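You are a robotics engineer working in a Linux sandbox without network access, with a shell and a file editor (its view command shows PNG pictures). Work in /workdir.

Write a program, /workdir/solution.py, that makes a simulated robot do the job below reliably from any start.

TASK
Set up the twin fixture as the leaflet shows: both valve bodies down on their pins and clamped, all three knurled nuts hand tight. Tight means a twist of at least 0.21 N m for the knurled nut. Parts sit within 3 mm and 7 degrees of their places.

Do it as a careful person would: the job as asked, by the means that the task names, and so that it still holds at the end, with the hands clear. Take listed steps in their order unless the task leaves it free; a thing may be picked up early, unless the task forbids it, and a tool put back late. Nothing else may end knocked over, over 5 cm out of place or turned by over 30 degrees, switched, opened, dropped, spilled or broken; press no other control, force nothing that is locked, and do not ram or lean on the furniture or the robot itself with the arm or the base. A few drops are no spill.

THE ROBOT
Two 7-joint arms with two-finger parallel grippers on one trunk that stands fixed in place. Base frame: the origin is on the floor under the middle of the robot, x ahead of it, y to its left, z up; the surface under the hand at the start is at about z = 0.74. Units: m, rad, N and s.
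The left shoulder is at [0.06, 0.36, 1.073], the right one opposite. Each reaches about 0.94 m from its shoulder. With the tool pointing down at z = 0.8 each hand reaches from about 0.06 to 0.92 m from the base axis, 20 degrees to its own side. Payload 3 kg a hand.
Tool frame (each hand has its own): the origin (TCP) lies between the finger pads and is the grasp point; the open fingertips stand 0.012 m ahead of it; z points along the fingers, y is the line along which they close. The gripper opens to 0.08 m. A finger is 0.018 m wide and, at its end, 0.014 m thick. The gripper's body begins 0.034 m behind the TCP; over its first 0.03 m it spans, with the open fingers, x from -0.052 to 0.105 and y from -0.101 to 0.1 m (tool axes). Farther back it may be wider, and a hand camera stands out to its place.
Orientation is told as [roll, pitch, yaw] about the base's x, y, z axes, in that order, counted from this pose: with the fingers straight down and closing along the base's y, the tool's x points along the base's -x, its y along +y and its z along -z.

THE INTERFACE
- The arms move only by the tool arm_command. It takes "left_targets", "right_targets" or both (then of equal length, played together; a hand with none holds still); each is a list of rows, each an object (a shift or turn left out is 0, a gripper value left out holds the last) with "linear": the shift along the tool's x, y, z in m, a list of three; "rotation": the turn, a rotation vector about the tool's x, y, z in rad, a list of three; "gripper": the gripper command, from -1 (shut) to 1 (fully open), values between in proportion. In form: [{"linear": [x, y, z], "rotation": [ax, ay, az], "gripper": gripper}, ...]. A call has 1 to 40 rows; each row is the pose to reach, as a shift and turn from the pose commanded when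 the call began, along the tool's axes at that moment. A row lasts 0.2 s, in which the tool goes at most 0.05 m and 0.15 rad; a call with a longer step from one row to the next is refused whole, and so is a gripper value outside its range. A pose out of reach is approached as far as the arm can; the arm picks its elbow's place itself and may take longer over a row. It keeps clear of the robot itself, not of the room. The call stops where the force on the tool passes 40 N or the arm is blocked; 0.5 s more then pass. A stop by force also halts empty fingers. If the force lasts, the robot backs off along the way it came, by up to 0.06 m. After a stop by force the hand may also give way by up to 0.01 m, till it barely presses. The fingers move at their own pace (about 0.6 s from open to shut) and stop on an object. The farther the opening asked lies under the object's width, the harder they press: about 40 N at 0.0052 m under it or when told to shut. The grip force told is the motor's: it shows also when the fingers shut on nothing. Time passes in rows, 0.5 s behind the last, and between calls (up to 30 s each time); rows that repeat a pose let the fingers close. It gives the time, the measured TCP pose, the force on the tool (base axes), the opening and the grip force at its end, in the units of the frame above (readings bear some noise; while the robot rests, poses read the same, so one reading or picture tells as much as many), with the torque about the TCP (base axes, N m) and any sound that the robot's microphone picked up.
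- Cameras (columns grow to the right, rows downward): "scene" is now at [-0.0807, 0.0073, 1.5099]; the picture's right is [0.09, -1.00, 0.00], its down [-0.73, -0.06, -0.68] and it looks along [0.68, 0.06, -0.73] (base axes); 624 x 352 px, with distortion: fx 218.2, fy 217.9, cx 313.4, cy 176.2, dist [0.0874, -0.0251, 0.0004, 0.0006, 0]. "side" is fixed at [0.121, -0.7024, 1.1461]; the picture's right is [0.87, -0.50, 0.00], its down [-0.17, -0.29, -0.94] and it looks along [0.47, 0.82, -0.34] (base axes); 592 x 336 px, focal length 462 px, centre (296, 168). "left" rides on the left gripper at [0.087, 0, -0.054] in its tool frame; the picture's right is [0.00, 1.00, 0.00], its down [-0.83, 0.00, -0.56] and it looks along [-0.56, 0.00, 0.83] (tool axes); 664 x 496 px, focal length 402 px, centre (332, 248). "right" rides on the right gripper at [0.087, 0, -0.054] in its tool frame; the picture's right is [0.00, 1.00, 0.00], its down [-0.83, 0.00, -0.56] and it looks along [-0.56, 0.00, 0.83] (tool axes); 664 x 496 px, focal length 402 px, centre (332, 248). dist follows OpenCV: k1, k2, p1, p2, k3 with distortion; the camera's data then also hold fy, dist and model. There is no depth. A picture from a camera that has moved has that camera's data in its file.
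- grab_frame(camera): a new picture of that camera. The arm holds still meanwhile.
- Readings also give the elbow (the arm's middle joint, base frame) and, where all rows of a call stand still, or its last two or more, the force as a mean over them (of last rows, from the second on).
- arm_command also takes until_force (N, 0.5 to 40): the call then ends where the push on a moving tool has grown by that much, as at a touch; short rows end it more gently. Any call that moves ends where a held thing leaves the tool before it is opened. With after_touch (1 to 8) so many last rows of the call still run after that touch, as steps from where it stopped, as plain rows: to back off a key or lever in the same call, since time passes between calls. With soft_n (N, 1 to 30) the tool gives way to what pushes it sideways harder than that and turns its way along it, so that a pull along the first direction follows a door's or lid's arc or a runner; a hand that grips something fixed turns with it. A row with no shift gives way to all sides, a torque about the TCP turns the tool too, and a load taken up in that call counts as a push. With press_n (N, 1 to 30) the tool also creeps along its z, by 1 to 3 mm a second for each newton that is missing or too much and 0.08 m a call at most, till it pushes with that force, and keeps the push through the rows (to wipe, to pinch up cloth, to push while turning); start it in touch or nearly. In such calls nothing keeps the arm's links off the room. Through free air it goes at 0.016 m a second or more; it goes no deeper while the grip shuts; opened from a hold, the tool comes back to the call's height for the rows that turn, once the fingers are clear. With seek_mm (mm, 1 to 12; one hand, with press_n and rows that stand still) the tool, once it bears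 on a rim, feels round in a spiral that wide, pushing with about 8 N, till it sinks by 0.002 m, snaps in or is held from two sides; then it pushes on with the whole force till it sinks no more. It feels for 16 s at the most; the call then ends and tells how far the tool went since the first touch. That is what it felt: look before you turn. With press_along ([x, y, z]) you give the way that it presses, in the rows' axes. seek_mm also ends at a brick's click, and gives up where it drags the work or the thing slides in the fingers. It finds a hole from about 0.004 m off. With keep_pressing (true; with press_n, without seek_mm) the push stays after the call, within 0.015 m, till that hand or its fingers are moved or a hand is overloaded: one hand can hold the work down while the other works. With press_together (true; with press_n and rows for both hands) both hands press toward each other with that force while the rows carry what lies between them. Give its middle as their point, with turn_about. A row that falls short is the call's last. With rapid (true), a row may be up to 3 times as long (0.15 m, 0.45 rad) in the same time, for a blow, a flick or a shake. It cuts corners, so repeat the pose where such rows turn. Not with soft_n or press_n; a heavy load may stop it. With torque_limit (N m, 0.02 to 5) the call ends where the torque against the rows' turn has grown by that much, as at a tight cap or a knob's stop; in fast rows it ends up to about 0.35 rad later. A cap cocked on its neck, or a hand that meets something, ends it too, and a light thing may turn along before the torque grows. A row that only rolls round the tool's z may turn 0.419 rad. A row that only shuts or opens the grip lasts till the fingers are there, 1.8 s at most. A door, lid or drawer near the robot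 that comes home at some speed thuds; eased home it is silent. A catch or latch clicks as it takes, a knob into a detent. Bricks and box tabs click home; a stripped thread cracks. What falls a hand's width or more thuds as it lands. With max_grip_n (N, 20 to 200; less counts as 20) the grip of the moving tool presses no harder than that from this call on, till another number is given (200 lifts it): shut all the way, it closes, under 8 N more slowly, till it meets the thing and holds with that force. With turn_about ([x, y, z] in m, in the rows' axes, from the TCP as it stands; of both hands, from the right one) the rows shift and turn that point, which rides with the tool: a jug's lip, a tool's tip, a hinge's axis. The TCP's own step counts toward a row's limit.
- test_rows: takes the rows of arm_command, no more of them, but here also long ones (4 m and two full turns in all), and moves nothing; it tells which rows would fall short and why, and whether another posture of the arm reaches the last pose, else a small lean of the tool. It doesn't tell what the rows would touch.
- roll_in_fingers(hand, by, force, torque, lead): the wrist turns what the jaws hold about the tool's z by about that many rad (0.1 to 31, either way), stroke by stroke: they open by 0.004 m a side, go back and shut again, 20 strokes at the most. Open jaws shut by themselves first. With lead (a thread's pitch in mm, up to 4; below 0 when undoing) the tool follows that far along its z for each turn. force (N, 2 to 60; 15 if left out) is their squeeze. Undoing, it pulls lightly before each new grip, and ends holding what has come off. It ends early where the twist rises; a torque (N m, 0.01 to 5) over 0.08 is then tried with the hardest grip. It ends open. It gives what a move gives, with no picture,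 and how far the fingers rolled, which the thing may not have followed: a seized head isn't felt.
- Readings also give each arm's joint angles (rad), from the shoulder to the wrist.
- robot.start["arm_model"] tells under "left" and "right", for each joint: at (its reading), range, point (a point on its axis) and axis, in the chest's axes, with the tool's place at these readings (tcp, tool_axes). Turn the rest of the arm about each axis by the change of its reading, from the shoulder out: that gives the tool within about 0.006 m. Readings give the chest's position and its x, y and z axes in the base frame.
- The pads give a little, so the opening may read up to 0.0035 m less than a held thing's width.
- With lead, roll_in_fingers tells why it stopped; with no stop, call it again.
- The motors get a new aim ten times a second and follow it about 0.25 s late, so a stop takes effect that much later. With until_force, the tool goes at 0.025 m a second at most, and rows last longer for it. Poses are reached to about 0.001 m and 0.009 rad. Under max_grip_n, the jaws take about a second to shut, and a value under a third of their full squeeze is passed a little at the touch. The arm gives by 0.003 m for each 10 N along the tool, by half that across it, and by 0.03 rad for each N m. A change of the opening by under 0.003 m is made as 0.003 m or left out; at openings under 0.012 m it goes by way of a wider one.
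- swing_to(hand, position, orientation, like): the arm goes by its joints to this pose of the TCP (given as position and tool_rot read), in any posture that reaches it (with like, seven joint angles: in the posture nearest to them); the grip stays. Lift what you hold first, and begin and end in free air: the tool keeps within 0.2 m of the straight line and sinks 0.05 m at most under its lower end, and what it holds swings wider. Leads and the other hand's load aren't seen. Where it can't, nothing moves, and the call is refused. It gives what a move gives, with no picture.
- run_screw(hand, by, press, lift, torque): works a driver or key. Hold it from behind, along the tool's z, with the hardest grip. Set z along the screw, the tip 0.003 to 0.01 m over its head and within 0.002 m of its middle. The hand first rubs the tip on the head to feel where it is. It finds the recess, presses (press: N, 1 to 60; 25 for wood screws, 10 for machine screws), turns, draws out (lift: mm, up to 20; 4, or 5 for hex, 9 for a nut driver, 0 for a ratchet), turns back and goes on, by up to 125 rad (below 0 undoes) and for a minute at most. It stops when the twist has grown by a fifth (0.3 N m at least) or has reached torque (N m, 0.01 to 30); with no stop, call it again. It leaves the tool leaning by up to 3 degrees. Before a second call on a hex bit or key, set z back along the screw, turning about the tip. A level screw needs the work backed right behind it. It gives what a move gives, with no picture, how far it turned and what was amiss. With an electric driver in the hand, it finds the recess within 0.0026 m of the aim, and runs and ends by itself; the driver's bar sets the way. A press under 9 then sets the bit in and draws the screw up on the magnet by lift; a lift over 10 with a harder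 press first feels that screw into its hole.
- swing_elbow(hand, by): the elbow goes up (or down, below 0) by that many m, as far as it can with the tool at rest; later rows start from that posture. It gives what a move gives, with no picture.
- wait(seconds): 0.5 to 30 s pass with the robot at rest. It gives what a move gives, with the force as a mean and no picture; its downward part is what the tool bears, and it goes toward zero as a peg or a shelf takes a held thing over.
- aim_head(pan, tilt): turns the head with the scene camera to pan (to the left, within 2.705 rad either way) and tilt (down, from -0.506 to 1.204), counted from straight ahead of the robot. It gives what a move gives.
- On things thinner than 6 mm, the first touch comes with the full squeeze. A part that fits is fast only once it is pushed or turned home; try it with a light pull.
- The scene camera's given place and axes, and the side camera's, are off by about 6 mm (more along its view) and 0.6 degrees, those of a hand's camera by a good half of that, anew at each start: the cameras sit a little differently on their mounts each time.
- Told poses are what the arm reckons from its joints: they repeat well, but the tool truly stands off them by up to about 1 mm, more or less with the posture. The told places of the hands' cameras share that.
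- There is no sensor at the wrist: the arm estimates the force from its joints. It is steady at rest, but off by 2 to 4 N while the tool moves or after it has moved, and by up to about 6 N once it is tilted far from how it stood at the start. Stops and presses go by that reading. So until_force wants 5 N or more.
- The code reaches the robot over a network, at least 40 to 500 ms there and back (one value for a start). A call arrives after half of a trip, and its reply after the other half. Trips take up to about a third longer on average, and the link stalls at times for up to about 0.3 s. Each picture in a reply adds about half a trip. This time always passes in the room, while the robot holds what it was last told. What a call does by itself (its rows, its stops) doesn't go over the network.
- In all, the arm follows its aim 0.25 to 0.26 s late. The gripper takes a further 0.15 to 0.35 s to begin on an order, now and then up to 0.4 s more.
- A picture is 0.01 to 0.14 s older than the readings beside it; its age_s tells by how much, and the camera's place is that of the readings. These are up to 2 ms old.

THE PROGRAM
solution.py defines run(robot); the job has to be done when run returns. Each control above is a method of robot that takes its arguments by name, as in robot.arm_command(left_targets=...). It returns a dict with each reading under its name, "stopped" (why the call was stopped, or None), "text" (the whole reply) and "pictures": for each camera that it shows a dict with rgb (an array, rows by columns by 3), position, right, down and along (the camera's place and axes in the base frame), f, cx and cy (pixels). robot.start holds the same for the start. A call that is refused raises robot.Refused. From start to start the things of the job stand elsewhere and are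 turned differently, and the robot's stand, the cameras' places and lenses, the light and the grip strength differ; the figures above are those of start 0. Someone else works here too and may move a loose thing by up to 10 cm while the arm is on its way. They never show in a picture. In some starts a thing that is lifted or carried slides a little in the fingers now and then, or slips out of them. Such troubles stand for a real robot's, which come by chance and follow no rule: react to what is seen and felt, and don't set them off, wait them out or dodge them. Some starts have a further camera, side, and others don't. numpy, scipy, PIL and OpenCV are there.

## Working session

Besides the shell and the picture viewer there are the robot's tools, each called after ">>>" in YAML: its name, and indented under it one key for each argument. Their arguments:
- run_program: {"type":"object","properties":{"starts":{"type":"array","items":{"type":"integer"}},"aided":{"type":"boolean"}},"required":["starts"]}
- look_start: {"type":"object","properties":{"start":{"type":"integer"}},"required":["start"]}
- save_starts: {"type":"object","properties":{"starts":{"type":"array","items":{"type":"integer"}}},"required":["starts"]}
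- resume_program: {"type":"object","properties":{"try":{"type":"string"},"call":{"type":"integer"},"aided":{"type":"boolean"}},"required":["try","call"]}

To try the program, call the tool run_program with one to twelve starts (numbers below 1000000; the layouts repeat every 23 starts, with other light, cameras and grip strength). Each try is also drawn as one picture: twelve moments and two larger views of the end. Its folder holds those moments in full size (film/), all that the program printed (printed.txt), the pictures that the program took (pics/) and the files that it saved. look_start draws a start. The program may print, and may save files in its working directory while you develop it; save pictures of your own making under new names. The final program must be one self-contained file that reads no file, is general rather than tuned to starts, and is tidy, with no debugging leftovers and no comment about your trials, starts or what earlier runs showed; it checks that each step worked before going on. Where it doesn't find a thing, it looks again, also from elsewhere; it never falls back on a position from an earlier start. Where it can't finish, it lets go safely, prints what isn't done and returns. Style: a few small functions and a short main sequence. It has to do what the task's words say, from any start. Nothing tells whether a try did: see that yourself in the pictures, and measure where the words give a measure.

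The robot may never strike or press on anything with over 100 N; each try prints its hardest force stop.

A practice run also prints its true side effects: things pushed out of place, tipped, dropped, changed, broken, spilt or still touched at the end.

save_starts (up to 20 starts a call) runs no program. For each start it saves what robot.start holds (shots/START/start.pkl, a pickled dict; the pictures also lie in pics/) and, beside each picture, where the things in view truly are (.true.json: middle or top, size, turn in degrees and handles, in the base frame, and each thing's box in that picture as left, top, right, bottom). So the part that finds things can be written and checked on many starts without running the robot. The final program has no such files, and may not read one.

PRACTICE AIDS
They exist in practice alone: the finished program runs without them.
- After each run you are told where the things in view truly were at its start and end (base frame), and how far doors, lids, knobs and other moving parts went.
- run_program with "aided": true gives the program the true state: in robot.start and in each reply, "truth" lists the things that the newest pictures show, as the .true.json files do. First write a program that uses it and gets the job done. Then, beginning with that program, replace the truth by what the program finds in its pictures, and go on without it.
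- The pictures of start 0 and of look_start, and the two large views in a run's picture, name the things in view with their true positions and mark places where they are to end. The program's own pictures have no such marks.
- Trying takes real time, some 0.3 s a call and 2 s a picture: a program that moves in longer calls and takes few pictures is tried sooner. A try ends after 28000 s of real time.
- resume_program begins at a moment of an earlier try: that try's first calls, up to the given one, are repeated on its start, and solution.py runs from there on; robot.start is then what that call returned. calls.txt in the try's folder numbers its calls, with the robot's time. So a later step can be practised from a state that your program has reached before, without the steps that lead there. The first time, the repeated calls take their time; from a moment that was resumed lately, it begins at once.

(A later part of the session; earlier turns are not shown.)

```bash
cd /workdir; cat src/e_plan.py
```

```text
# ---------------------------------------------------------------- planning

JAW = np.float32([[-10.2, -34], [10.2, -34], [10.2, 13.2], [-10.2, 13.2]])      # mm: a finger, with a margin
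PAD = np.float32([[-8, -5], [8, -5], [8, 10], [-8, 10]])                        # mm: the part of it that bears
EASY = 4                    # the cost of a move that needs no second thought
PLAY = 12 * MM              # how much wider than a part the fingers open round it


@dataclass(eq=False)
class Move:
    """A part's way from one place to another in one grip."""
    cost: float
    hand: Hand
    part: Part
    goal: Part
    held: np.ndarray        # the part's pose in the tool's frame
    width: float
    take: np.ndarray        # the tool's poses at both ends
    give: np.ndarray
    rough: bool = False     # the part may turn as the fingers shut


def overlaps(points, patch):
    """Whether the points' hull meets a patch, as seen along the line on which the fingers close."""
    return cv2.intersectConvexConvex(hull(points[:, ::2] / MM), patch)[0] > 0


@cache
def holds(kind):
    """The ways to hold a part: the tool's poses on it, the widths between the pads, and costs."""
    found = []
    for (rank, (axis, width, x, z, depth)), turned, pitch in product(enumerate(kind.grips), spins(2 if kind.symmetry else 1), range(-180, 180, 5)):
        tool = shift(x * MM, 0, z * MM) @ axis @ turned @ turn(y=np.radians(pitch)) @ DOWN @ shift(z=-depth * MM)
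        solids = [apply(inv(tool), solid) for solid in kind.solids]
        points, wider = np.vstack(solids), [solid for solid in solids if abs(solid[:, 1]).max() > (width / 2 + 0.3) * MM]
        bears = all(overlaps(points[side * points[:, 1] > (width / 2 - 0.6) * MM], PAD) for side in (-1, 1))
        if bears and points[:, 2].min() > -30 * MM and not any(overlaps(solid, JAW) for solid in wider):
            found.append((tool, width * MM, 0.4 * rank))
    return [np.array(column) for column in zip(*found)]


@cache
def variants(kind, fineness=24):
    """The turns that leave a part as it is."""
    turns = spins(kind.symmetry or fineness)
    return np.vstack([turns, turns @ about(kind.middle, turn(y=np.pi))]) if kind.reversible else turns


def crowding(hand, poses, widths, maps):
    """How near the hand comes to other things at these grips; infinite where it meets them."""
    openings = np.minimum(widths + PLAY, OPEN)
    (fingers, rest), (roomy, _) = (hand.room(poses, openings, heights, maps) for heights in (maps.tight, maps.roomy))
    cost = 3 * np.exp(-rest.clip(0) / (8 * MM)) + np.exp(-fingers.clip(0) / MM) + 0.7 * (roomy < 0)
    return np.where((fingers > 0.4 * MM) & (rest > 2 * MM), cost, np.inf)


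def blinded(poses, part, maps):
    """Whether something stands between the camera and the part's foot as the hand nears these grips."""
    eyes = lattice([87], (-18, 18), [-74]) @ poses[:, :3, :3].swapaxes(1, 2) + poses[:, None, :3, 3]
    line = np.linspace(part.foot, eyes, 21)[4:]
    return (line[..., 2] < maps.tight[cells(line)]).any((0, 2))


def grips(hand, part, maps):
    """For each way to hold a part where it is, the best pose of the tool and its cost."""
    tools, widths, costs = holds(part.kind)
    poses = part.pose @ variants(part.kind) @ tools[:, None]
    cost = hand.strain(poses) + costs[:, None]
    able = np.isfinite(cost)
    cost[able] += crowding(hand, poses[able], widths[able.nonzero()[0]], maps) + 1.2 * blinded(poses[able], part, maps)
    best = np.arange(len(tools)), cost.argmin(1)
    return poses[best], cost[best]


def stopovers(bench, maps, part, seat):
    """Free spots on the bench and on the fixture's rim where a part can be set down on its way."""
    def free(points, margin):
        level = (abs(maps.tight - points[0, 2]) < 2 * MM) & bench.area
        return points[cv2.distanceTransform(level.astype(np.uint8), cv2.DIST_L2, 3)[cells(points)] * CELL > margin]

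    size = norm(part.kind.points[:, :2], axis=1).max()
    spots = free(apply(bench.fixture, lattice(range(-200, 121, 40), range(-480, 481, 40), [-20])), size + 35 * MM)
    spots = spots[np.argsort(norm(spots - seat.middle, axis=1) + 0.5 * norm(spots - part.middle, axis=1))][:32:2]
    rim = np.vstack([lattice((-44, 44), (-120, -50, 50, 120), [0]), lattice((-20, 20), (-150, 150), [0])])
    return [*spots, *free(apply(bench.fixture, rim), min(size, 10 * MM))]


def link(hands, start, goal, options, level):
    """The best move between two places; level asks for a grip along the part's axis."""
    tools, widths, _ = holds(start.kind)
    moves = []
    for hand in hands:
        (takes, first), (gives, second) = options(hand, start), options(hand, goal)
        cost = np.where(level & (tools[:, 2, 2] > -0.999), np.inf, first + second)
        best = cost.argmin()
        moves.append(Move(cost[best], hand, start, goal, inv(tools[best]), widths[best], takes[best], gives[best]))
    return min(moves, key=lambda move: move.cost)


def plan(bench, hands, part, seat, detour):
    """The best move of a part to its seat or, as a detour, to a stopover that turns it upright or brings it within reach."""
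    kind, maps = part.kind, bench.heights(without=part)
    options = cache(lambda hand, place: grips(hand, place, maps))
    if not detour:
        return link(hands, part, seat, options, kind is NUT)

    def by_way_of(stop):
        move = link(hands, part, stop, options, False)
        move.cost += np.inf if gaps(stop.pose, kind.cloud, maps.roomy) < -MM else 50 * (stop.middle[2] - bench.z)
        choice = sum(np.isfinite(options(hand, stop)[1]).mean() for hand in hands)
        move.cost += 1 + min(link(hands, stop, seat, options, kind is NUT).cost, 100 - 50 * choice + 50 * stop.distance(seat))
        return move

    spots = stopovers(bench, maps, part, seat)
    for rest in sorted((SAME, *kind.tumbles), key=lambda rest: -round(rest[2, 2])):
        turns = spins(1 if kind.symmetry == 0 and abs(rest[2, 2]) > 0.9 else 8)
        move = min((by_way_of(Part(kind, resting(kind, spin @ rest, spot))) for spot in spots for spin in turns), key=lambda move: move.cost)
        if np.isfinite(move.cost):
            break
    return move


def pull_clear(bench, hand, part):
    """The best move that pinches a hemmed-in part any way that fits and takes it to open bench."""
    maps, points = bench.heights(without=part), np.vstack(part.solids)
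    low, reach = part.foot + [0, 0, max(MM, np.ptp(points[:, 2]) - 37 * MM)], max(6 * MM, 0.35 * np.ptp(part.kind.points[:, 0]))
    offs, pitches = np.array(list(product(np.linspace(-reach, reach, 9), np.linspace(-0.6, 0.6, 9)))).T
    takes = np.array([shift(*low) @ spin @ shift(off - 9 * MM * np.sin(pitch), 0, 9 * MM * abs(np.sin(pitch))) @ turn(y=pitch) @ DOWN
                      for spin in spins(36) for off, pitch in zip(offs, pitches)]) @ shift(z=-12 * MM)
    widths = 2 * abs((points - low) @ takes[:, :3, 1].T).max(0)
    cost = 40 + hand.strain(takes) + 3 * blinded(takes, part, maps) + 250 * np.tile(abs(offs), 36) + 60 * widths
    cost += sum(crowding(hand, takes, share * widths, maps) for share in (0, 0.5, 1)) + np.where(widths < OPEN - 6 * MM, 0, np.inf)
    moves = []
    for spot in stopovers(bench, maps, part, part)[:16]:
        way = shift(*spot - part.foot)
        total = cost + hand.strain(way @ takes) + crowding(hand, way @ takes, widths, maps) + 20 * norm(spot - part.foot)
        best, goal = total.argmin(), Part(part.kind, way @ part.pose)
        moves.append(Move(total[best], hand, part, goal, inv(takes[best]) @ part.pose, widths[best], takes[best], way @ takes[best], True))
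    return min(moves, key=lambda move: move.cost)


def cheapest(moves):
    return min((move for move in moves if move and np.isfinite(move.cost)), key=lambda move: move.cost, default=None)


def rough_move(bench, hands, parts):
    return cheapest(pull_clear(bench, hand, part) for hand, part in product(hands, parts))


def next_move(bench, hands, parts, seat):
    """The first easy move among these parts, else the best one, else one that clears a neighbour away."""
    moves = []
    for detour, part in product((False, True), parts):
        moves.append(plan(bench, hands, part, seat, detour))
        if moves[-1].cost < EASY + 3 * detour:
            return cheapest(moves)
    hemmed_in = [part for part in parts if bench.heights(without=part).wide[cells(part.foot)] > part.foot[2] + 5 * MM]
    moves.append(rough_move(bench, hands, hemmed_in))
    neighbours = [(other.distance(part), other) for part, other in product(parts, bench.loose) if other is not part]
    for distance, other in sorted(neighbours, key=lambda entry: entry[0]):
        if distance < 0.1 and not cheapest(moves):
            moves.append(plan(bench, hands, other, other, True))
    return cheapest(moves)
```

```bash
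cd /workdir; cat src/f_job.py
```

```text
# ---------------------------------------------------------------- handling a part

HOVER = 60 * MM
PITCH = 1.25                                # mm, of the studs' thread
SNUG, TIGHT, AMPLE = 0.22, 0.25, 0.46       # N m: to run a nut down to, to accept with a margin, to stop at
PECKS = [SAME] * 2 + [shift(radius * MM * np.sin(angle), radius * MM * np.cos(angle)) @ turn(z=0.017 * np.sin(2 * angle))
                      for radius, angle in product((0.8, 1.7), np.radians((180, 0, 120, 300, 240, 60)))]


def locate(bench, hand, part, half_hidden):
    """Looks at a part from close by and gives it as it truly lies; one that is half hidden needn't show."""
    view = hand.look()
    seeds = [Part(part.kind, shift(*offset) @ part.pose) for offset in lattice(range(-6, 7, 3), range(-6, 7, 3), [0])]
    for found in vote([view], [bench.sightings(view, seeds)]):
        if found.matches(part, 12 * MM):
            bench.forget(part)
            bench.add(found)
            return found
    if not half_hidden:
        raise Failed('it is not where it was seen')
    return part


def in_hand(view, kind, held):
    """Where a part sits in the fingers, in which it may have slid, and whether it shows there at all."""
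    axes, expected = turn(z=yaw_of(view.tool)), Part(kind, view.tool @ held)
    part = Part(kind, *fit([view], kind, expected.pose, (MM, 0.4 * MM, 0.3 * MM, 0.01, 0.02, 0.01), axes))
    if part.score < 0.55 or not part.matches(expected, 1.2 * MM, 0.04):
        slides = [shift(z=-down * MM) @ view.tool @ turn(y=tilt) @ held for down, tilt in product((0, 3, 6), (-0.15, 0, 0.15))]
        fits = [Part(kind, *fit([view], kind, pose, (0.5 * MM, 0.4 * MM, 3 * MM, 0.01, 0.1, 0.01), axes)) for pose in slides]
        part = max([part] + [slid for slid in fits if slid.score > 0.55], key=lambda other: other.score - 20 * other.distance(expected))
    return inv(view.tool) @ part.pose if part.score > 0.4 else held, part.score > 0.3


def seated(view, seat):
    part = Part(seat.kind, *fit([view], seat.kind, seat.pose, (2 * MM, 2 * MM, 0.4 * MM, 0.01, 0.01, 0.03), reaches=(6, 3, 2)))
    return view.sees(seat.middle) and part.score > 0.45 and part.matches(seat, 2.5 * MM, 0.1)


def pick(bench, move):
    """Takes a part; gives the tool's pose where it did."""
    hand = move.hand
    hand.travel(raised(move.take, HOVER), bench.heights(), opening=move.width + 30 * MM)
    part = locate(bench, hand, move.part, move.rough or bench.on_fixture(move.part))
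    take = min(part.pose @ variants(part.kind, 180) @ inv(move.held), key=lambda pose: apart(pose, move.take))
    if apart(take, move.take) > 3 * MM and np.isinf(crowding(hand, raised(take, 2.5 * MM), move.width, bench.heights(without=part))):
        raise Failed('something is in the way')
    hand.move(raised(take, 40 * MM), opening=move.width + PLAY)
    if hand.feel(take, step=5 * MM) and not move.rough:
        raise Failed('the fingers met something')
    hand.grip(0)
    if move.rough and hand.width > 4 * MM:
        move.width = hand.width
    if not hand.holds(move.width):
        raise Failed('the grip missed')
    bench.forget(part)
    return take


def put(bench, move, give, entry):
    """Brings the held part down where the tool's pose says, feeling round for its seat if need be."""
    hand, kind, held, goal = move.hand, move.part.kind, move.held, give @ move.held
    hand.travel(raised(give, entry + 12 * MM), bench.heights(), apply(held, kind.cloud))
    for count, peck in enumerate(PECKS if entry else PECKS[:1]):
        held, shows = (held, True) if move.rough else in_hand(hand.look(), kind, held)
        if entry and not shows and (count or kind is NUT):
            raise Failed('it has slid too far in the fingers')
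        give = about(goal[:3, 3], peck) @ goal @ inv(held)
        hand.feel(raised(give, hand.pose[2, 3] - give[2, 3]), raised(give, -3 * MM))
        if not hand.holds(move.width):
            raise Failed('it slipped out of the fingers')
        if hand.reading[2, 3] < give[2, 3] + 2.5 * MM:
            return
        hand.move(raised(hand.pose, 5 * MM))
    raise Failed('it would not go down')


def let_go(hand):
    hand.grip(hand.width + PLAY)
    hand.move(raised(hand.pose, HOVER), step=20 * MM)


def run_down(hand):
    """Spins the nut between the fingers till it bears."""
    for _ in range(4):
        if hand.note(hand.robot.roll_in_fingers(hand=hand.name, by=31, torque=SNUG, lead=PITCH)):
            return


def twist_after(hand, roll):
    """Rolls the wrist a little and gives the twist that it then feels."""
    hand.move(hand.pose @ turn(z=roll))
    return hand.torque[2]


def nip_up(hand, width):
    """Turns the nut with the whole grip, stroke by stroke; gives the most twist that it bore over five steps."""
    most = 0.0
    for back in (-0.05, -0.1, -0.1):
        idle = np.mean([twist_after(hand, back) for _ in range(8)])
        hand.grip(0)
        felt = [0.0] * 4
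        while most < AMPLE and len(felt) < 24 and hand.holds(width):
            felt.append(twist_after(hand, 0.04) - idle)
            most = max(most, np.mean(felt[-5:]))
        hand.grip(width + PLAY)
        if most >= AMPLE:
            break
    return most


def carry(bench, move, final):
    """Takes a part to its goal; if that fails it is laid back where it was."""
    hand, kind = move.hand, move.part.kind
    take = pick(bench, move)
    try:
        put(bench, move, move.give, final * kind.entry * MM)
    except Failed:
        if hand.holds(move.width):
            hand.shunned.append(move.give)
            put(bench, move, take, 0)
        raise
    if not final:
        bench.add(move.goal)
    elif kind is NUT:
        run_down(hand)
    let_go(hand)


# ---------------------------------------------------------------- the job

TOUR = ((0.47, 0.5, 0.3), (0.7, 0.48, 0.2), (0.7, 0.17, 0.2), (0.47, 0.15, 0.3))     # x, y to the arm's side, pitch
CLOSE_UPS = ((-0.35, 0), (0.05, 0.8), (0.3, -0.3), (0.05, -1.5))                      # pitch, yaw
PLATE_TOP = 0.76


class Job:
    def __init__(self, robot):
        self.hands, self.errors = [Hand(robot, 'left'), Hand(robot, 'right')], (Failed, robot.Refused)
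        self.hand, self.bench, self.placed, self.mishaps, self.asides = self.hands[0], None, [], [], cycle((0, 0.03, 0.06))

    def persist(self, tries, step, *arguments):
        """Repeats a step till it tells that it worked."""
        for _ in range(tries):
            try:
                if step(*arguments):
                    return True
            except self.errors as why:
                print(f'{step.__name__}: {why}')
        return False

    def go(self, hand, pose):
        """Takes an empty hand to a pose, or as far above it as clears the bench."""
        if self.bench is None:
            hand.move(pose, opening=OPEN)
        else:
            maps = self.bench.heights()
            hand.travel(raised(pose, max(20 * MM - min(hand.room(pose, OPEN, maps.roomy, maps)), 0)), maps, opening=OPEN)

    def park(self, hand):
        if apart(hand.pose, hand.home) > 0.01:
            self.go(hand, hand.home)
        return True

    def use(self, hand):
        """Gets the other arm out of this one's way."""
        self.hand = hand
        self.park(self.hands[hand is self.hands[0]])

    def visit(self, hand, poses):
        """Takes a picture from each pose."""
        self.use(hand)
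        views = []
        for pose in poses:
            self.go(hand, pose)
            views.append(hand.look())
        return views

    def tour(self, aside):
        """Each hand's pictures of its half of the bench."""
        return {hand: self.visit(hand, [tool_pose((x - aside, (y - aside) * hand.side, 1.1), 0, pitch) for x, y, pitch in TOUR])
                for hand in self.hands}

    def survey(self):
        """Finds the fixture, calibrates both cameras on it and maps the bench."""
        aside = next(self.asides)
        views = self.tour(aside)
        plate, holes = max((find_plate(view, PLATE_TOP) for view in sum(views.values(), [])), key=lambda entry: entry[1])
        if holes < 5:
            raise Failed('the fixture is not in sight')
        found = {}
        for hand in reversed(self.hands):
            point = plate[:3, 3] + [0, 0.03 * hand.side, 0]
            views[hand] += self.visit(hand, [hand.lookout(point, 0.265 + aside, *angles) for angles in CLOSE_UPS])
            found[hand] = solve_mount(views[hand], plate)
        fixture = found[self.hands[0]][1]
        for hand, (mount, plate) in found.items():
            hand.calibrate(mount, fixture @ inv(plate), views[hand], fixture)
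        self.bench = Bench(fixture, sum(views.values(), []), self.placed)
        return True

    def search(self, seat, kind, points):
        """Looks for a missing part round these points, then all over the bench; tells whether the seat is filled."""
        for point in points:
            if self.bench.lacks(kind):
                hand = min(self.hands, key=lambda hand: norm(point - hand.shoulder) - 0.15 * (hand is self.hand))
                views = self.visit(hand, [hand.lookout(np.r_[point[:2], PLATE_TOP], 0.26, 0.35, yaw) for yaw in (0.5, -0.5, -1.5)])
                if sum(seated(view, seat) for view in views) > 1:
                    return True
                self.bench.notice_stray(views, kind)
                self.bench.notice(views)
        if self.bench.lacks(kind):
            self.bench = Bench(self.bench.fixture, sum(self.tour(next(self.asides)).values(), []), self.placed)
        return False

    def choose(self, goal):
        """The next move toward a seat that the arm is known to be able to make, if there is one."""
        def troubles(part):
            return sum(part.matches(other, 15 * MM) for other in self.mishaps)

        parts = sorted(self.bench.of(goal.kind), key=lambda part: (troubles(part), part.middle[1]))
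        parts = list(filter(self.bench.on_fixture, parts)) or parts
        stubborn = [part for part in parts[:1] if troubles(part) % 3 == 2]
        while move := rough_move(self.bench, self.hands, stubborn) or next_move(self.bench, self.hands, parts, goal):
            hand, way = move.hand, [raised(move.take, HOVER), move.take, raised(move.take, HOVER), raised(move.give, HOVER), move.give]
            self.use(hand)
            if hand.reaches(*way) or self.park(hand) and self.persist(1, hand.unwind) and hand.reaches(*way):
                break
            hand.shunned.append(move.give if hand.reaches(*way[:2]) else move.take)
        return move

    def recover(self, move, seat):
        """Sets down what the hand still holds and finds out where the part is."""
        hand = move.hand
        self.mishaps.append(move.part)
        hand.shunned.append(move.take)
        self.bench.forget(move.part)
        if hand.holds(move.width):
            hand.feel(raised(hand.pose, -0.2), step=5 * MM)
        let_go(hand)
        return self.search(seat, move.part.kind, [hand.pose[:3, 3], seat.middle])

    def install(self, seat):
        """Makes one move toward a seat; tells whether the seat is filled."""
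        goal, parts = Part(seat.kind, raised(seat.pose, LET_GO.get(seat.kind, 0))), self.bench.of(seat.kind)
        move = self.choose(goal)
        if move is None:
            for hand in self.hands:
                hand.shunned.clear()
            self.bench.forget(*parts)
            return self.search(seat, seat.kind, [part.middle for part in parts + [seat]])
        try:
            carry(self.bench, move, move.goal is goal)
        except self.errors as why:
            print(f'{move.part.kind.name}: {why}')
            return self.recover(move, seat)
        if move.goal is not goal:
            return False
        return seated(move.hand.look(), seat) or self.search(seat, seat.kind, [seat.middle]) or self.bench.lacks(seat.kind)

    def tighten(self, seat):
        """Tightens a nut that has been run down; tells whether it is tight."""
        maps = self.bench.heights(without=seat)
        move = link(self.hands, seat, seat, lambda hand, place: grips(hand, place, maps), True)
        if np.isinf(move.cost):
            raise Failed('the nut is out of reach')
        hand = move.hand
        self.use(hand)
        hand.travel(raised(move.take, 30 * MM), self.bench.heights(), opening=move.width + PLAY)
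        hand.feel(move.take, step=5 * MM)
        try:
            tight = nip_up(hand, move.width) >= TIGHT
            if not tight:
                run_down(hand)
        finally:
            let_go(hand)
        return tight and seated(hand.look(), seat)

    def set_up(self):
        """Does the leaflet's steps in their order; tells how that went."""
        if not self.persist(3, self.survey):
            return 'Not done: the fixture and the leaflet were not found.'
        seats = [Part(kind, self.bench.fixture @ shift(0, y * MM, z * MM) @ turn(z=yaw)) for kind, y, z, yaw in STEPS]
        for seat in seats:
            if not self.persist(16, self.install, seat):
                return 'Not done, still to be seated: ' + ', '.join(left.kind.name for left in seats[len(self.placed):])
            self.placed.append(seat)
        for hand in self.hands:
            hand.shunned.clear()
        loose = sum(not self.persist(4, self.tighten, seat) for seat in seats if seat.kind is NUT)
        return f'Not done: {loose} of the nuts did not come tight.' if loose else 'Done: all parts are seated and the nuts are tight.'


def run(robot):
    job = Job(robot)
    print(job.set_up())
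    for hand in job.hands:
        job.persist(2, job.park, hand)
```

```bash
cd /workdir; ls runs | tail -14; cat tl.py; cat t41.py; cat t35.py; cat dev/spy.py; cat dev/drop.py; cat build.sh
```

```text
017_start5
017_start8
018_start0
018_start11
018_start12
018_start14
018_start16
018_start18
018_start20
018_start21
018_start22
018_start3
018_start5
018_start8
# tl.py run from_call nlines [width]: compact log excerpt
import sys,re
d,n,c=sys.argv[1],int(sys.argv[2]),int(sys.argv[3]);w=int(sys.argv[4]) if sys.argv[4:] else 170;on=False
for l in open(f'runs/{d}/log.txt'):
    if l[0]=='#':on=int(l.split()[0][1:])>=n
    if on and 'seated False' not in l and c:
        l=re.sub(r' +',' ',l.replace('array','').replace('np.float64','')).rstrip();l=re.sub(r' t\d+ ',' ',l,1);l=re.sub(r' st[\d.]+ w-?[\d.]+','',l).replace('([ ','[').replace('([','[').replace('])',']')
        print(l[:w]);c-=1
# stress runs: each drop, with the search result and the outcome
import re,sys
for d in sys.argv[1:]:
    print('==',d);cur='';n=0;L=open(d+'/log.txt').read().splitlines()
    for l in L:
        m=re.match(r'#(\d+) t(\d+) ([a-z ]+?) (ROUGH )?(STOPOVER )?(left|right) c',l)
        if m:cur=m[3][:9]
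        if 'DROPPED' in l:print(' ',l.split()[0],cur,re.sub(' +',' ',l[l.index('['):]),end=' ');n=1
        elif n and '   search' in l:print('->',l.split('->')[1].split()[0]);n=0
        elif re.match(r'[a-z ]+: ',l) and 'on purpose' not in l and 'Not done' not in l:print('       ',l[:70])
# t35.py cols run:call ... montage of the pictures at/after those calls
from t26 import *
fs=[]
for a in sys.argv[2:]:
    d,n=a.split(':');P=pics('runs/'+d);fs.append(P[min(k for k in P if k>=int(n))])
os.system(f'python3 mm.py {sys.argv[1]} {1 if int(sys.argv[1])<3 else 0.7} '+' '.join(fs))


# ---- DEV ONLY
import pickle, time, traceback, zlib, base64
np.set_printoptions(suppress=True, linewidth=200, precision=1)
class Spy:
    def __init__(s, robot):
        s.r = robot; s.start = robot.start; s.Refused = robot.Refused; s.n = 0; s.clock = 0; s.f = open('texts.txt', 'w'); s.truth = []; s.pics = 0; s.tw = []
    def __getattr__(s, name):
        def f(**kw):
            s.n += 1
            o = getattr(s.r, name)(**kw)
            s.last = o; s.clock = o.get('clock', s.clock); s.truth = o.get('truth', s.truth)
            opts = {k: (len(v) if k.endswith('targets') else v) for k, v in kw.items()}
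            s.f.write(f'#{s.n} {name} {opts}\n{o["text"]}\n'); s.f.flush()
            h = 'left' if 'left_targets' in kw or kw.get('hand') == 'left' else 'right'
            if name == 'arm_command': s.tw.append('|%.0f|' % o[h + '_finger_force'] if 'max_grip_n' in kw else '%.0f' % (100 * o[h + '_wrist_torque'][2]))
            if name == 'roll_in_fingers': say('   roll', np.array(o[h + '_position']) * 1e3, o.get('fingers rolled'), o.get('strokes'), o['stopped'])
            elif name == 'test_rows' and 'fall short' in o['text']: say('   test:', o['text'][:200])
            elif o['stopped'] and 'as was asked' not in o['stopped']: say('   STOP', np.array(o[h + '_position']) * 1e3, o[h + '_width'], o['stopped'])
            for k in o:
                if 'sound' in k or 'heard' in k: say('   SOUND', k, o[k])
            return o
        return f
def six(p): return np.r_[p[:3, 3] * 1000, np.degrees(rotvec(p))]
LOG = open('log.txt', 'w'); real_print = print
def print(*a):
    real_print(*a, file=LOG, flush=True)
    if str(a[0]).startswith(('Done', 'Not done')): real_print(*a)
def say(*a): print(f'#{SPY.n} t{SPY.clock:.0f}', *a)
def desc(h, p): return f'({p[0,3]:.3f},{p[1,3]:.3f},{p[2,3]-.74:.3f}) y{np.degrees(wrap(yaw_of(p))):.0f} p{np.degrees(np.arctan2(p[2,0],-p[2,2])):.0f} st{h.stretch(p):.3f} w{wrap(yaw_of(p)-h.bearing(p)):.1f}'
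def true_near(part):
    T = [t for t in SPY.truth if part.kind.name.split()[-1] in t['name'] and part.kind.name.split()[0] in t['name'] and norm(np.array(t['centre']) - part.middle) < 0.03]
    return ' true ' + str([((np.array(t['centre']) - part.middle) * 1e3, t.get('yaw'), t.get('tilt')) for t in T]) if T else ''
def hook(name, after=None, before=None, owner=None):
    old = getattr(owner, name) if owner else globals()[name]
    def new(*a, **k):
        if before: before(*a, **k)
        r = old(*a, **k)
        if after: after(r, *a, **k)
        return r
    new.__name__ = name
    setattr(owner, name, new) if owner else globals().__setitem__(name, new)
def dump_state(job):
    B = job.bench; pk = lambda L: [(KINDS.index(p.kind), p.pose, p.score) for p in L]
    d = dict(B.__dict__, dbg=None, loose=pk(B.loose), placed=pk(B.placed), cal=[(h.calibration.mount, h.calibration.base, h.calibration.bench_colour) for h in job.hands])
    open(f'state_{SPY.n:04d}.b64', 'wb').write(base64.b64encode(zlib.compress(pickle.dumps(d))))
hook('carry', before=lambda b, m, final: say(f'{m.part.kind.name} {"" if final else "ROUGH STOPOVER " if m.rough else "STOPOVER "}{m.hand.name} c{m.cost:.1f} w{m.width*1e3:.0f}', desc(m.hand, m.take), '->', desc(m.hand, m.give)))
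hook('locate', lambda r, b, h, p, hh: say('   located' if r is not p else '   UNSEEN', (r.middle - p.middle) * 1e3, f'{np.degrees(r.lean(p)):.1f}deg sc {r.score:.2f}', 'loose', len(b.loose), true_near(r)))
hook('in_hand', lambda R, v, k, held: (r := R[0]) is None or say('   in hand', (Part(k, v.tool @ r).middle - Part(k, v.tool @ held).middle) * 1e3, np.degrees(rotvec(r @ inv(held))), f'sc {fit([v], k, v.tool @ r, (0,) * 6, reaches=(2,))[1]:.2f} w {v.width*1e3:.1f}', true_near(Part(k, v.tool @ r))))
hook('seated', lambda r, v, s: say('   seated', r, *(lambda p, sc: ((p[:3, 3] - s.pose[:3, 3]) * 1e3, round(sc, 2)))(*fit([v], s.kind, s.pose, (2 * MM, 2 * MM, 0.4 * MM, 0.01, 0.01, 0.03), reaches=(6, 3, 2))), true_near(s)))
hook('feel', lambda r, h, *c, **k: (len(c) > 1 or r) and say('   feel', r, (h.reading[:3, 3] - c[-1][:3, 3]) * 1e3 - [0, 0, 3 * (len(c) > 1)], 'F', SPY.last[h.name + '_force']), owner=Hand)
hook('choose', before=lambda j, g: dump_state(j), owner=Job)
hook('search', lambda r, j, s, k, p: say('   search ->', r, [(p.middle * 1e3, round(float(p.score), 2), round(p.pose[2, 2])) for p in j.bench.of(k)], 'TRUE', [(t['centre'], t.get('tilt')) for t in SPY.truth if k.name in t['name']]), owner=Job)
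hook('survey', lambda r, j, *a: say('survey', six(j.bench.fixture), [six(h.calibration.mount) for h in j.hands], six(j.hands[1].calibration.base), 'leaflet', len(j.bench.leaflet), [(k.name[:4], len(j.bench.of(k))) for k in KINDS]), owner=Job)
hook('notice_stray', lambda r, b, v, k: say('   stray', [(apply(inv(b.fixture), P[0].middle) * 1e3, round(float(P[0].score), 2), round(np.degrees(np.arccos(np.clip(P[0].pose[2, 2], -1, 1))))) for P in getattr(b, 'dbg', []) if P]), owner=Bench)
hook('nip_up', lambda r, h, w: say(f'   twist {r:.2f}', ' '.join(SPY.tw)), before=lambda h, w: setattr(SPY, 'tw', []))
real_run = run
def run(robot):
    global SPY
    SPY = Spy(robot)
    try: real_run(SPY)
    finally: say('end')

# ---- DEV: stress test of the recovery: open the fingers near the fixture on each seat's first try
class Stop(BaseException): pass
class D: armed = None; done = set(); rng = None; first = 0; job = None; dropped = False; unwinds = 9; losses = 0
STOP_AT_LOSS = True
def arm(bench, move, give, entry):
    i = len(bench.placed)
    D.armed = move if entry and i >= D.first and i not in D.done else None
hook('put', before=arm)
plain_move = Hand.move
def dropping_move(self, *corners, opening=None, step=0.045):
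    if not (D.armed and step == 21 * MM): return plain_move(self, *corners, opening=opening, step=step)
    move, D.armed = D.armed, None; D.done.add(len(D.job.placed))
    d = D.rng.uniform(0, 0.1); P = self.sweep([self.pose, *corners], step)
    k = max(2, next(i for i, p in enumerate(P) if norm((p - P[-1])[:2, 3]) <= d) - 2)
    self.play(P[:k]); self.play((P + [P[-1]] * 3)[k:k + 3], move.width + 8 * MM); self.grip(0)
    say('   DROPPED at', (inv(D.job.bench.fixture) @ self.pose)[:3, 3] * 1e3); D.dropped = True
    raise Failed('dropped on purpose')
Hand.move = dropping_move
def after_search(r, j, seat, kind, points):
    D.losses = D.losses + 1 if not r and j.bench.lacks(kind) else 0
    if D.losses >= 3:
        dump_state(j); say('LOST', kind.name); raise Stop()
    D.dropped = False
hook('search', after_search, owner=Job)
hook('look', lambda v, h: D.dropped and open('truths.txt', 'a').write(repr((SPY.n, SPY.truth)) + '\n'), owner=Hand)
def try_unwind(j, goal):
    h = j.hand; q = SPY.last[h.name + '_joint angles'] if h.name + '_joint angles' in SPY.last else [0]
    if abs(q[0]) > 1.5 and D.unwinds < 2:
        D.unwinds += 1; j.park(h); q = SPY.last[h.name + '_joint angles']; t = SPY.clock
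        r = j.persist(1, h.unwind); say('   unwind', r, np.array(q), np.array(SPY.last[h.name + '_joint angles']), f'{SPY.clock - t:.0f}s {apart(h.pose, h.home):.3f}')
hook('choose', before=try_unwind, owner=Job)
hook('set_up', before=lambda j: setattr(D, 'job', j), owner=Job)
spy_run = run
def run(robot):
    D.rng = np.random.default_rng(int(abs(robot.start['left_position'][0] * 1e4 + robot.start['right_position'][2] * 1e8)))
    D.first = int(D.rng.choice([0, 2, 4, 4, 6, 8, 8, 11, 14, 14]))
    print('first', D.first)
    try: spy_run(robot)
    except Stop: real_print('stopped at a loss')
#!/bin/bash
# usage: build.sh dev/x.py  (dev build) | build.sh (final)
cd /workdir
if [ -z "$1" ]; then cat src/[a-f]_*.py > solution.py; else cat src/[a-f]_*.py dev/spy.py "$@" > solution.py; fi
python3 -m py_compile solution.py && wc -l solution.py
```

```bash
cd /workdir; python3 tl.py 018_start8 655 110 170
```

```text
#659 DROPPED at [-40. -0. 89.5]
knurled nut: dropped on purpose
#667 stray [([-108.3, -0.6, -10.8], 0.72, 180), ([-108.3, -0.6, -10.3], 0.76, 179)]
#667 search -> False [([429.9, -29.9, 749.9], 1.0, 1), ([481.6, 49.5, 749.9], 0.72, -1)] TRUE [[0.431, -0.031, 0.749], 0), [0.482, 0.049, 0.749], 180)]
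#669 knurled nut right c0.0 w30 (0.430,-0.030,0.019) y60 p-0 -> (0.590,0.050,0.093) y90 p-0
#671 located [ 0.1 -0.5 0. ] 0.0deg sc 0.63 loose 2 true [[1. , -0.6, -0.9], 74.0, 0)]
#676 in hand [ 0. -0.1 -0.1] [0.1 0.2 0. ] sc 0.81 w 28.7 true [[0.4, -0.7, -0.5], 105.0, 0)]
#677 feel True [-1.1 0.3 -0.9] F [0.8, -1.6, 1.1]
#678 roll [590.3 50.3 829.3] 18.85 7 None
#679 roll [590. 51. 827.3] 15.708 6 None
#680 roll [589.8 50.2 827. ] 1.536 3 the twist at the wrist rose to the torque asked for
#683 seated True [-0.4 -0.2 -0.2] 0.68 true [[0.1, -0. , -0.9], -176.0, 0)]
#685 knurled nut STOPOVER left c70.4 w30 (0.478,0.055,0.018) y-58 p-35 -> (0.424,0.125,0.022) y-135 p55
#687 located [ 0.2 -0.6 0. ] 0.0deg sc 0.52 loose 1 true [[0.2, 0.1, -0.9], -69.0, 180)]
#693 in hand [-0.2 -0.3 0. ] [-0.1 -1.2 0.1] sc 0.49 w 28.4 true [[0.1, 0.5, -1.7], 134.0, 90)]
#694 feel True [ 0.6 -0.9 -0.2] F [-0.9, -1.1, -0.9]
#697 knurled nut STOPOVER left c19.0 w30 (0.435,0.135,0.019) y45 p45 -> (0.543,0.169,0.037) y15 p-45
#699 located [ 1.2 -0.2 0. ] 0.3deg sc 0.58 loose 1 true [([-0.1, 0.1, -1.5], 135.0, 90)]
#704 in hand [0.3 0. 0.2] [ 0. 0.4 -0. ] sc 0.66 w 28.7 true [[0.5, 0.2, -0.1], 30.0, 0)]
#705 feel True [ 0.3 -0.4 -0.2] F [-1.8, 1.1, -1.0]
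#708 knurled nut left c2.1 w30 (0.546,0.170,0.039) y-15 p-0 -> (0.590,0.154,0.093) y-60 p-0
#710 located [0.8 0.6 0. ] 0.0deg sc 0.74 loose 1 true [[0.2, -0.6, -0.9], 30.0, 0)]
#716 DROPPED at [-16.6 110.4 86. ]
knurled nut: dropped on purpose
#724 stray [([-46.6, 111.3, 9.3], 0.33, 0), ([-46. , 111.3, 0. ], 0.66, 5)]
#724 search -> False [([544. , 161.3, 760.7], 0.53, 1)] TRUE [[0.59, 0.05, 0.816], 0), [0.544, 0.161, 0.769], 180)]
#726 knurled nut right c4.4 w30 (0.543,0.161,0.036) y-5 p-4 -> (0.590,0.154,0.100) y90 p-0
#728 located [1.5 0.3 0. ] 0.2deg sc 0.48 loose 1 true [([-1.5, -0.6, 8.3], 180.0, 180)]
#732 STOP [588.1 154.8 853.3] 0.0 stopped in row 32 (right hand): the held thing left the tool; the commanded pose is now the measured one
knurled nut: stopped in row 32 (right hand): the held thing left the tool; the commanded pose is now the measured one
#735 SOUND heard thud, thud, thud
#741 stray [([-8.6, 11.1, 51.2], 0.12, 0), [11. , -13.3, 25.5], 0.35, 19)]
#747 stray [([-7. , 12.4, 51.2], 0.12, 0), [10.6, -13.7, 24.6], 0.32, 20)]
#764 search -> False [] TRUE [[0.59, 0.05, 0.816], 0), [0.516, -0.689, 0.015], 90)]
#771 stray [([-9.8, 12.4, 51.2], 0.1, 0), [10.4, -13.8, 24.7], 0.33, 20)]
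#788 search -> False [] TRUE [[0.59, 0.05, 0.816], 0), [0.516, -0.689, 0.015], 90)]
#795 stray [[27.5, -185.9, -10.8], 0.1, 0), [10.3, -13.7, 24.8], 0.32, 19)]
#812 search -> False [([846.5, 702.5, 755.5], 0.31, 0)] TRUE [[0.59, 0.05, 0.816], 0), [0.516, -0.689, 0.015], 90)]
#814 knurled nut STOPOVER left c60.3 w18 (0.843,0.701,0.022) y26 p-30 -> (0.430,0.210,0.022) y-45 p-0
knurled nut: it is not where it was seen
#824 stray [([279.3, 660.1, -10.8], 0.12, 0), ([278.4, 658.4, -13.7], 0.16, 62)]
#830 stray [([-6.9, 12.1, 51.2], 0.16, 0), [10.8, -14.2, 24.3], 0.36, 20)]
#847 search -> False [] TRUE [[0.59, 0.05, 0.816], 0), [0.516, -0.689, 0.015], 90)]
#854 stray [([-3.1, 15.2, 51.2], 0.11, 0), [8.7, -12.7, 28.9], 0.31, 34)]
#871 search -> False [] TRUE [[0.59, 0.05, 0.816], 0), [0.516, -0.689, 0.015], 90)]
#878 stray [[19.7, -169.3, -10.8], 0.1, 0), [10.5, -14.7, 23.7], 0.32, 19)]
#895 search -> False [([945.9, 699.2, 755.5], 0.49, 0)] TRUE [[0.59, 0.05, 0.816], 0), [0.516, -0.689, 0.015], 90)]
#902 stray [([144.6, 649.5, -10.8], 0.02, 0), ([-45.1, 658.4, -5.7], 0.11, 67)]
#908 stray [([-18.9, 96.1, 9.3], 0.12, 0), [10.6, -14.5, 23.7], 0.33, 19)]
#925 search -> False [] TRUE [[0.59, 0.05, 0.816], 0), [0.516, -0.689, 0.015], 90)]
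#932 stray [[8.7, -30.4, 39.2], 0.12, 0), [10.4, -13.3, 25.1], 0.34, 21)]
#949 search -> False [] TRUE [[0.59, 0.05, 0.816], 0), [0.516, -0.689, 0.015], 90)]
#956 stray [[8.8, -30. , 39.2], 0.1, 0), [10.5, -13.4, 25.4], 0.32, 18)]
#973 search -> False [] TRUE [[0.59, 0.05, 0.816], 0), [0.516, -0.689, 0.015], 90)]
#973 LOST knurled nut
#973 end/workdir/tl.py:7: DeprecationWarning: 'count' is passed as positional argument
  l=re.sub(r' +',' ',l.replace('array','').replace('np.float64','')).rstrip();l=re.sub(r' t\d+ ',' ',l,1);l=re.sub(r' st[\d.]+ w-?[\d.]+','',l).replace('([ ','[').replace('([','[').replace('])',']')
```

```bash
cd /workdir; python3 t41.py runs/018_start12 runs/018_start14 runs/018_start16 runs/018_start18 runs/018_start20 2>/dev/null
```

```text
== runs/018_start12
  #122 heel post [ 16.1 -129.2 80. ] -> False
  #152 heel post [ 63.5 174.3 51. ] -> False
  #198 bridge cl [-40. 0.1 80. ] -> False
  #240 strap cla [ -9.7 -119.1 82. ] -> False
        strap clamp: it is not where it was seen
  #284 strap cla [-53.3 111.1 68.3] -> False
  #314 washer [ 4.3 -116.5 80. ] -> False
  #337 washer [ 17.9 -35.7 68.4] -> False
        washer: it is not where it was seen
        washer: it is not where it was seen
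        washer: the grip missed
        washer: it is not where it was seen
        washer: it is not where it was seen
        washer: it is not where it was seen
        washer: it is not where it was seen
        washer: it would not go down
        washer: it would not go down
        washer: the grip missed
        washer: the grip missed
        washer: it is not where it was seen
== runs/018_start14
  #93 valve bod [-40. -50.6 52. ] -> False
  #133 valve bod [-40. 50.6 52. ] -> False
  #174 heel post [ -53. -134.5 54.2] -> False
  #205 heel post [ 27. 163.5 50.3] -> False
        heel post: it is not where it was seen
  #257 bridge cl [-76.1 -22.8 34. ] -> False
  #287 strap cla [ 17.2 -128.9 82. ] -> False
  #317 strap cla [ 0. 111. 82.] -> False
        strap clamp: it is not where it was seen
  #395 washer [ -16.2 -182.6 54.3] -> False
  #425 washer [-53.3 0.7 69.1] -> False
  #466 washer [-26.7 104. 80.4] -> False
        washer: it is not where it was seen
        washer: it is not where it was seen
        washer: it is not where it was seen
        washer: it is not where it was seen
        washer: it would not go down
        washer: it would not go down
        washer: it is not where it was seen
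        washer: it would not go down
        washer: it is not where it was seen
        washer: it is not where it was seen
        washer: it is not where it was seen
== runs/018_start16
        locating pin: the grip missed
  #253 washer [ 0.7 -155.1 66. ] -> False
        washer: stopped in row 2 (right hand): the held thing left the tool; t
        washer: the grip missed
        washer: the grip missed
        washer: the grip missed
        washer: the grip missed
        washer: the grip missed
        washer: the grip missed
        washer: the grip missed
        washer: the grip missed
        washer: the grip missed
        washer: stopped in row 2 (right hand): the held thing left the tool; t
        washer: the grip missed
== runs/018_start18
        locating pin: it is not where it was seen
  #171 bridge cl [-26.7 0. 86.5] -> False
  #202 strap cla [ 0. -111. 82.] -> False
        strap clamp: it is not where it was seen
  #254 strap cla [-53.3 111. 68.3] -> False
  #285 washer [ -0. -104. 80.] -> False
  #316 washer [-13.3 0. 80. ] -> False
        washer: the grip missed
        washer: the grip missed
        washer: the grip missed
== runs/018_start20
  #68 locating  [-66.7 27.8 49. ] -> False
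  #97 locating  [-40.4 71.5 49. ] -> False
  #151 valve bod [-26.7 -50.7 52. ] -> False
  #180 valve bod [-26.7 50.5 52. ] -> False
  #222 heel post [ -66.7 -134.2 51. ] -> False
  #252 heel post [-60.7 184.2 51. ] -> False
  #297 bridge cl [ 69.2 -21.5 62.9] -> False
        bridge clamp: stopped in row 3 (right hand): the held thing left the t
  #343 strap cla [ 0. -111. 82.] -> False
        strap clamp: the grip missed
```

```bash
cd /workdir; grep -n "bridge" runs/018_start12/log.txt | head -5 | cut -c1-150; python3 tl.py 018_start12 215 75 190 2>/dev/null
```

```text
68:#190 t542 bridge clamp right c0.2 w26 (0.350,-0.091,0.019) y112 p-0 st0.326 w0.4 -> (0.541,0.050,0.064) y90 p-0 st0.547 w0.1
71:bridge clamp: dropped on purpose
77:#208 t619 bridge clamp ROUGH STOPOVER left c52.9 w53 (0.454,0.048,0.015) y-170 p17 st0.401 w-1.5 -> (0.380,0.129,0.015) y-170 p17 st0.300 w-1.6
80:#219 t652 bridge clamp right c0.3 w26 (0.380,0.129,0.019) y117 p-0 st0.508 w0.3 -> (0.541,0.050,0.064) y90 p-0 st0.547 w0.1
#215 feel True [-1.2 0.9 0.3] F [0.1, 0.5, -0.2]
#219 bridge clamp right c0.3 w26 (0.380,0.129,0.019) y117 p-0 -> (0.541,0.050,0.064) y90 p-0
#221 located [0.2 0.6 0. ] 0.2deg sc 0.54 loose 10 true [([-0.7, 0.2, -0.7], 117.0, 180)]
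#226 in hand [-0.1 0.5 -5.1] [ 0.1 0.1 -0.2] sc 0.60 w 25.8 true [([-0.3, 0.1, 4.6], 90.0, 180)]
#227 feel False [ 1.2 0.7 -0.4] F [-3.0, -0.5, 5.1]
#230 seated True [ 0.7 0.5 -0.1] 0.54 true [([0.4, 0.4, 4.3], 89.0, 180)]
#232 strap clamp left c0.4 w26 (0.356,-0.217,0.014) y-125 p-0 -> (0.541,-0.061,0.064) y-90 p-0
#234 located [0. 0.8 0. ] 0.1deg sc 0.88 loose 9 true [([-0.4, 0.5, -0.2], 55.0, 0)]
#240 DROPPED at [ -9.7 -119.1 82. ]
strap clamp: dropped on purpose
#248 stray [[-34.7, -140.5, 6. ], 0.98, 0), [-34.7, -140.6, 5.6], 1.0, 1)]
#248 search -> False [[491.6, -201.8, 746.2], 0.93, 1), ([506.2, -91. , 766.2], 0.98, 1)] TRUE [[0.49, -0.201, 0.746], 0), [0.505, -0.09, 0.766], 0)]
#250 strap clamp right c1.9 w26 (0.503,-0.115,0.036) y84 p-0 -> (0.541,-0.085,0.066) y90 p-0
#252 located [-0.6 0.2 0. ] 0.0deg sc 0.96 loose 9 true [([-0.5, 0.8, -0.2], 83.0, 0)]
#257 in hand [ 0.1 -0. -0.4] [-0. 1.3 0.1] sc 0.74 w 25.8 true [([-0.4, 0.5, 0.4], 90.0, 0)]
#258 feel False [ 1.1 -0. 0.2] F [-1.7, -2.2, 4.5]
#261 seated True [ 0.2 -0.3 -0.2] 0.78 true [[0.2, 0.4, -0.2], 90.0, 0)]
#263 strap clamp left c0.9 w26 (0.492,-0.202,0.014) y7 p-0 -> (0.540,0.161,0.064) y-90 p-0
strap clamp: it is not where it was seen
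#274 stray [([-117.2, -227.5, -14. ], 0.85, 0), ([-117. , -227.8, -12.9], 0.95, 4)]
#274 search -> False [[423.9, -178.1, 746.2], 0.85, 1)] TRUE [[0.423, -0.178, 0.746], 0), [0.541, -0.061, 0.796], 0)]
#276 strap clamp left c0.9 w26 (0.424,-0.178,0.014) y10 p-0 -> (0.540,0.161,0.064) y-90 p-0
#278 located [-0.1 -0. 0. ] 0.2deg sc 0.84 loose 8 true [([-0.8, 0.2, -0.2], 10.0, 0)]
#284 DROPPED at [-53.3 111.1 68.3]
strap clamp: dropped on purpose
#292 stray [([-52.7, 109.7, 6. ], 0.94, 0), ([-52.6, 109.7, 5.7], 0.97, 2)]
#292 search -> False [([487.7, 159.2, 766.2], 0.94, 1)] TRUE [[0.487, 0.16, 0.766], 0), [0.541, -0.061, 0.796], 0)]
#293 strap clamp left c3.3 w26 (0.487,0.183,0.036) y-89 p-0 -> (0.540,0.185,0.066) y-90 p-0
#295 located [ 0.1 -0.2 0. ] 0.1deg sc 0.84 loose 8 true [([-0.8, 1. , -0.2], -89.0, 0)]
#300 in hand [-0.1 0.3 -0.2] [-0.1 1. 0.3] sc 0.79 w 25.8 true [([-0.4, 0.4, -0.2], -90.0, 0)]
#301 feel False [0.2 0.4 0.6] F [-1.5, 0.3, 5.5]
#304 seated True [ 1.2 -0.5 -0.2] 0.79 true [[0.6, -0.5, -0.2], -90.0, 0)]
#306 washer right c0.1 w23 (0.640,-0.342,0.031) y105 p-0 -> (0.541,-0.054,0.078) y90 p-0
#308 located [-1. 1.2 0. ] 0.0deg sc 0.90 loose 7 true [([-0.5, 0.7, 0. ], -101.0, 0)]
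#314 DROPPED at [ 4.3 -116.5 80. ]
washer: dropped on purpose
#316 search -> False [[651.9, -283. , 763. ], 0.57, 1), [663.4, -223.7, 763. ], 0.32, 1), [509.2, -327.1, 742.5], 0.75, 1)] TRUE [[0.662, -0.223, 0.763], 0), [0.651, -0.281, 0.763], 0), [0.5
#317 washer right c0.0 w23 (0.652,-0.283,0.031) y60 p-0 -> (0.541,-0.054,0.078) y90 p-0
#319 located [-0.8 1.2 0. ] 0.0deg sc 0.79 loose 6 true [([-0.1, 0.8, 0. ], -101.0, 0)]
#324 in hand [0. 0. 0.] [ 0. -0.8 0. ] sc 0.81 w 21.7 true [([-0.5, -0.1, 1.1], -71.0, 0)]
#325 feel False [ 0.2 0.4 -2.8] F [-1.6, 1.5, 1.2]
#328 seated True [-0.3 -0.5 -0. ] 0.53 true [([-0.8, -0.6, -0.5], -71.0, 0)]
#329 washer right c0.0 w23 (0.663,-0.224,0.031) y45 p-0 -> (0.541,0.050,0.078) y90 p-0
#331 located [-0.9 1. 0. ] 0.0deg sc 0.79 loose 5 true [([-0.6, -0.3, 0. ], -101.0, 0)]
#337 DROPPED at [ 17.9 -35.7 68.4]
washer: dropped on purpose
#345 stray [([-111.8, -19.4, 0.4], 0.25, 0), [19.8, 108.9, 62.7], 0.43, 10)]
#351 stray [[17.5, -163.5, -18.1], 0.24, 0), [-1. , -110.5, 18.8], 0.38, 45)]
#369 search -> False [[639.5, -340.7, 763. ], 0.3, 1), [652., -282., 763.], 0.3, 1), [664.5, -223.3, 763. ], 0.3, 1)] TRUE [[0.568, -0.011, 0.771], 90), [0.54, -0.055, 0.804], 0), [0.558, -0
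#370 washer right c0.0 w23 (0.652,-0.282,0.031) y63 p-0 -> (0.541,0.050,0.078) y90 p-0
washer: it is not where it was seen
#374 search -> False [[639.5, -340.7, 763. ], 0.3, 1), [664.5, -223.3, 763. ], 0.3, 1)] TRUE [[0.568, -0.011, 0.771], 90), [0.54, -0.055, 0.804], 0), [0.558, -0.099, 0.762], 180)]
#375 washer right c0.0 w23 (0.640,-0.341,0.031) y48 p-0 -> (0.541,0.050,0.078) y90 p-0
washer: it is not where it was seen
#385 stray [[-28.7, -384.3, 0.4], 0.26, 0), [42.9, -161.2, -22.4], 0.82, 45)]
#385 search -> False [[664.5, -223.3, 763. ], 0.3, 1), [583.8, -111.5, 737.8], 0.66, 1)] TRUE [[0.568, -0.011, 0.771], 90), [0.54, -0.055, 0.804], 0), [0.558, -0.099, 0.762], 180)]
#391 stray [[18.1, -149. , 1.9], 0.64, 0), [17.6, -147.4, -0.9], 0.64, 4)]
#397 stray [([13.1, 45.3, 31.9], 0.27, 0), ([-107.8, -28.7, 10.5], 0.77, 15)]
#397 search -> False [([559. , -99.4, 762.1], 0.64, 1), ([432.9, 20.6, 770.7], 0.62, 1)] TRUE [[0.568, -0.011, 0.771], 90), [0.54, -0.055, 0.804], 0), [0.558, -0.099, 0.762], 180)]
#398 washer ROUGH STOPOVER right c50.5 w23 (0.564,-0.104,0.035) y140 p-17 -> (0.506,-0.195,0.015) y140 p-17
#400 located [-0.5 -0.1 0. ] 0.0deg sc 0.76 loose 5 true [([-0.5, 0.6, -0.1], -156.0, 180)]
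washer: the grip missed
#411 stray [[18.3, -146.9, 1.9], 0.41, 0), ([-103.6, -41. , 32.6], 0.7, 6)]
#411 search -> False [([432.9, 20.6, 770.7], 0.62, 1), ([437.2, 8.4, 792.8], 0.56, 1)] TRUE [[0.568, -0.011, 0.771], 90), [0.54, -0.055, 0.804], 0), [0.558, -0.097, 0.762], 180)]
#412 washer right c0.4 w23 (0.437,0.009,0.061) y74 p3 -> (0.541,0.050,0.078) y90 p-0
washer: it is not where it was seen
#422 stray [([28.6, 29.5, 1.9], 0.28, 0), [9.4, -103.8, 28.6], 0.42, 4)]
#428 stray [[16.9, -163.4, -18.1], 0.27, 0), [-1. , -110.3, 17.6], 0.38, 43)]
#446 search -> False [[641.6, -341.1, 763. ], 0.3, 1), [652., -282., 763.], 0.3, 1), [662.4, -222.9, 763. ], 0.3, 1)] TRUE [[0.568, -0.011, 0.771], 90), [0.54, -0.055, 0.804], 0), [0.558, -0
#447 washer right c0.0 w23 (0.652,-0.282,0.031) y50 p-0 -> (0.541,0.050,0.078) y90 p-0
washer: it is not where it was seen
#451 search -> False [[641.6, -341.1, 763. ], 0.3, 1), [662.4, -222.9, 763. ], 0.3, 1)] TRUE [[0.568, -0.011, 0.771], 90), [0.54, -0.055, 0.804], 0), [0.558, -0.097, 0.762], 180)]
#452 washer right c0.0 w23 (0.662,-0.223,0.031) y65 p-0 -> (0.541,0.050,0.078) y90 p-0
washer: it is not where it was seen
#462 stray [[18. , -146.9, 1.9], 0.55, 0), [12.2, -79.9, 2.1], 0.74, 44)]
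```

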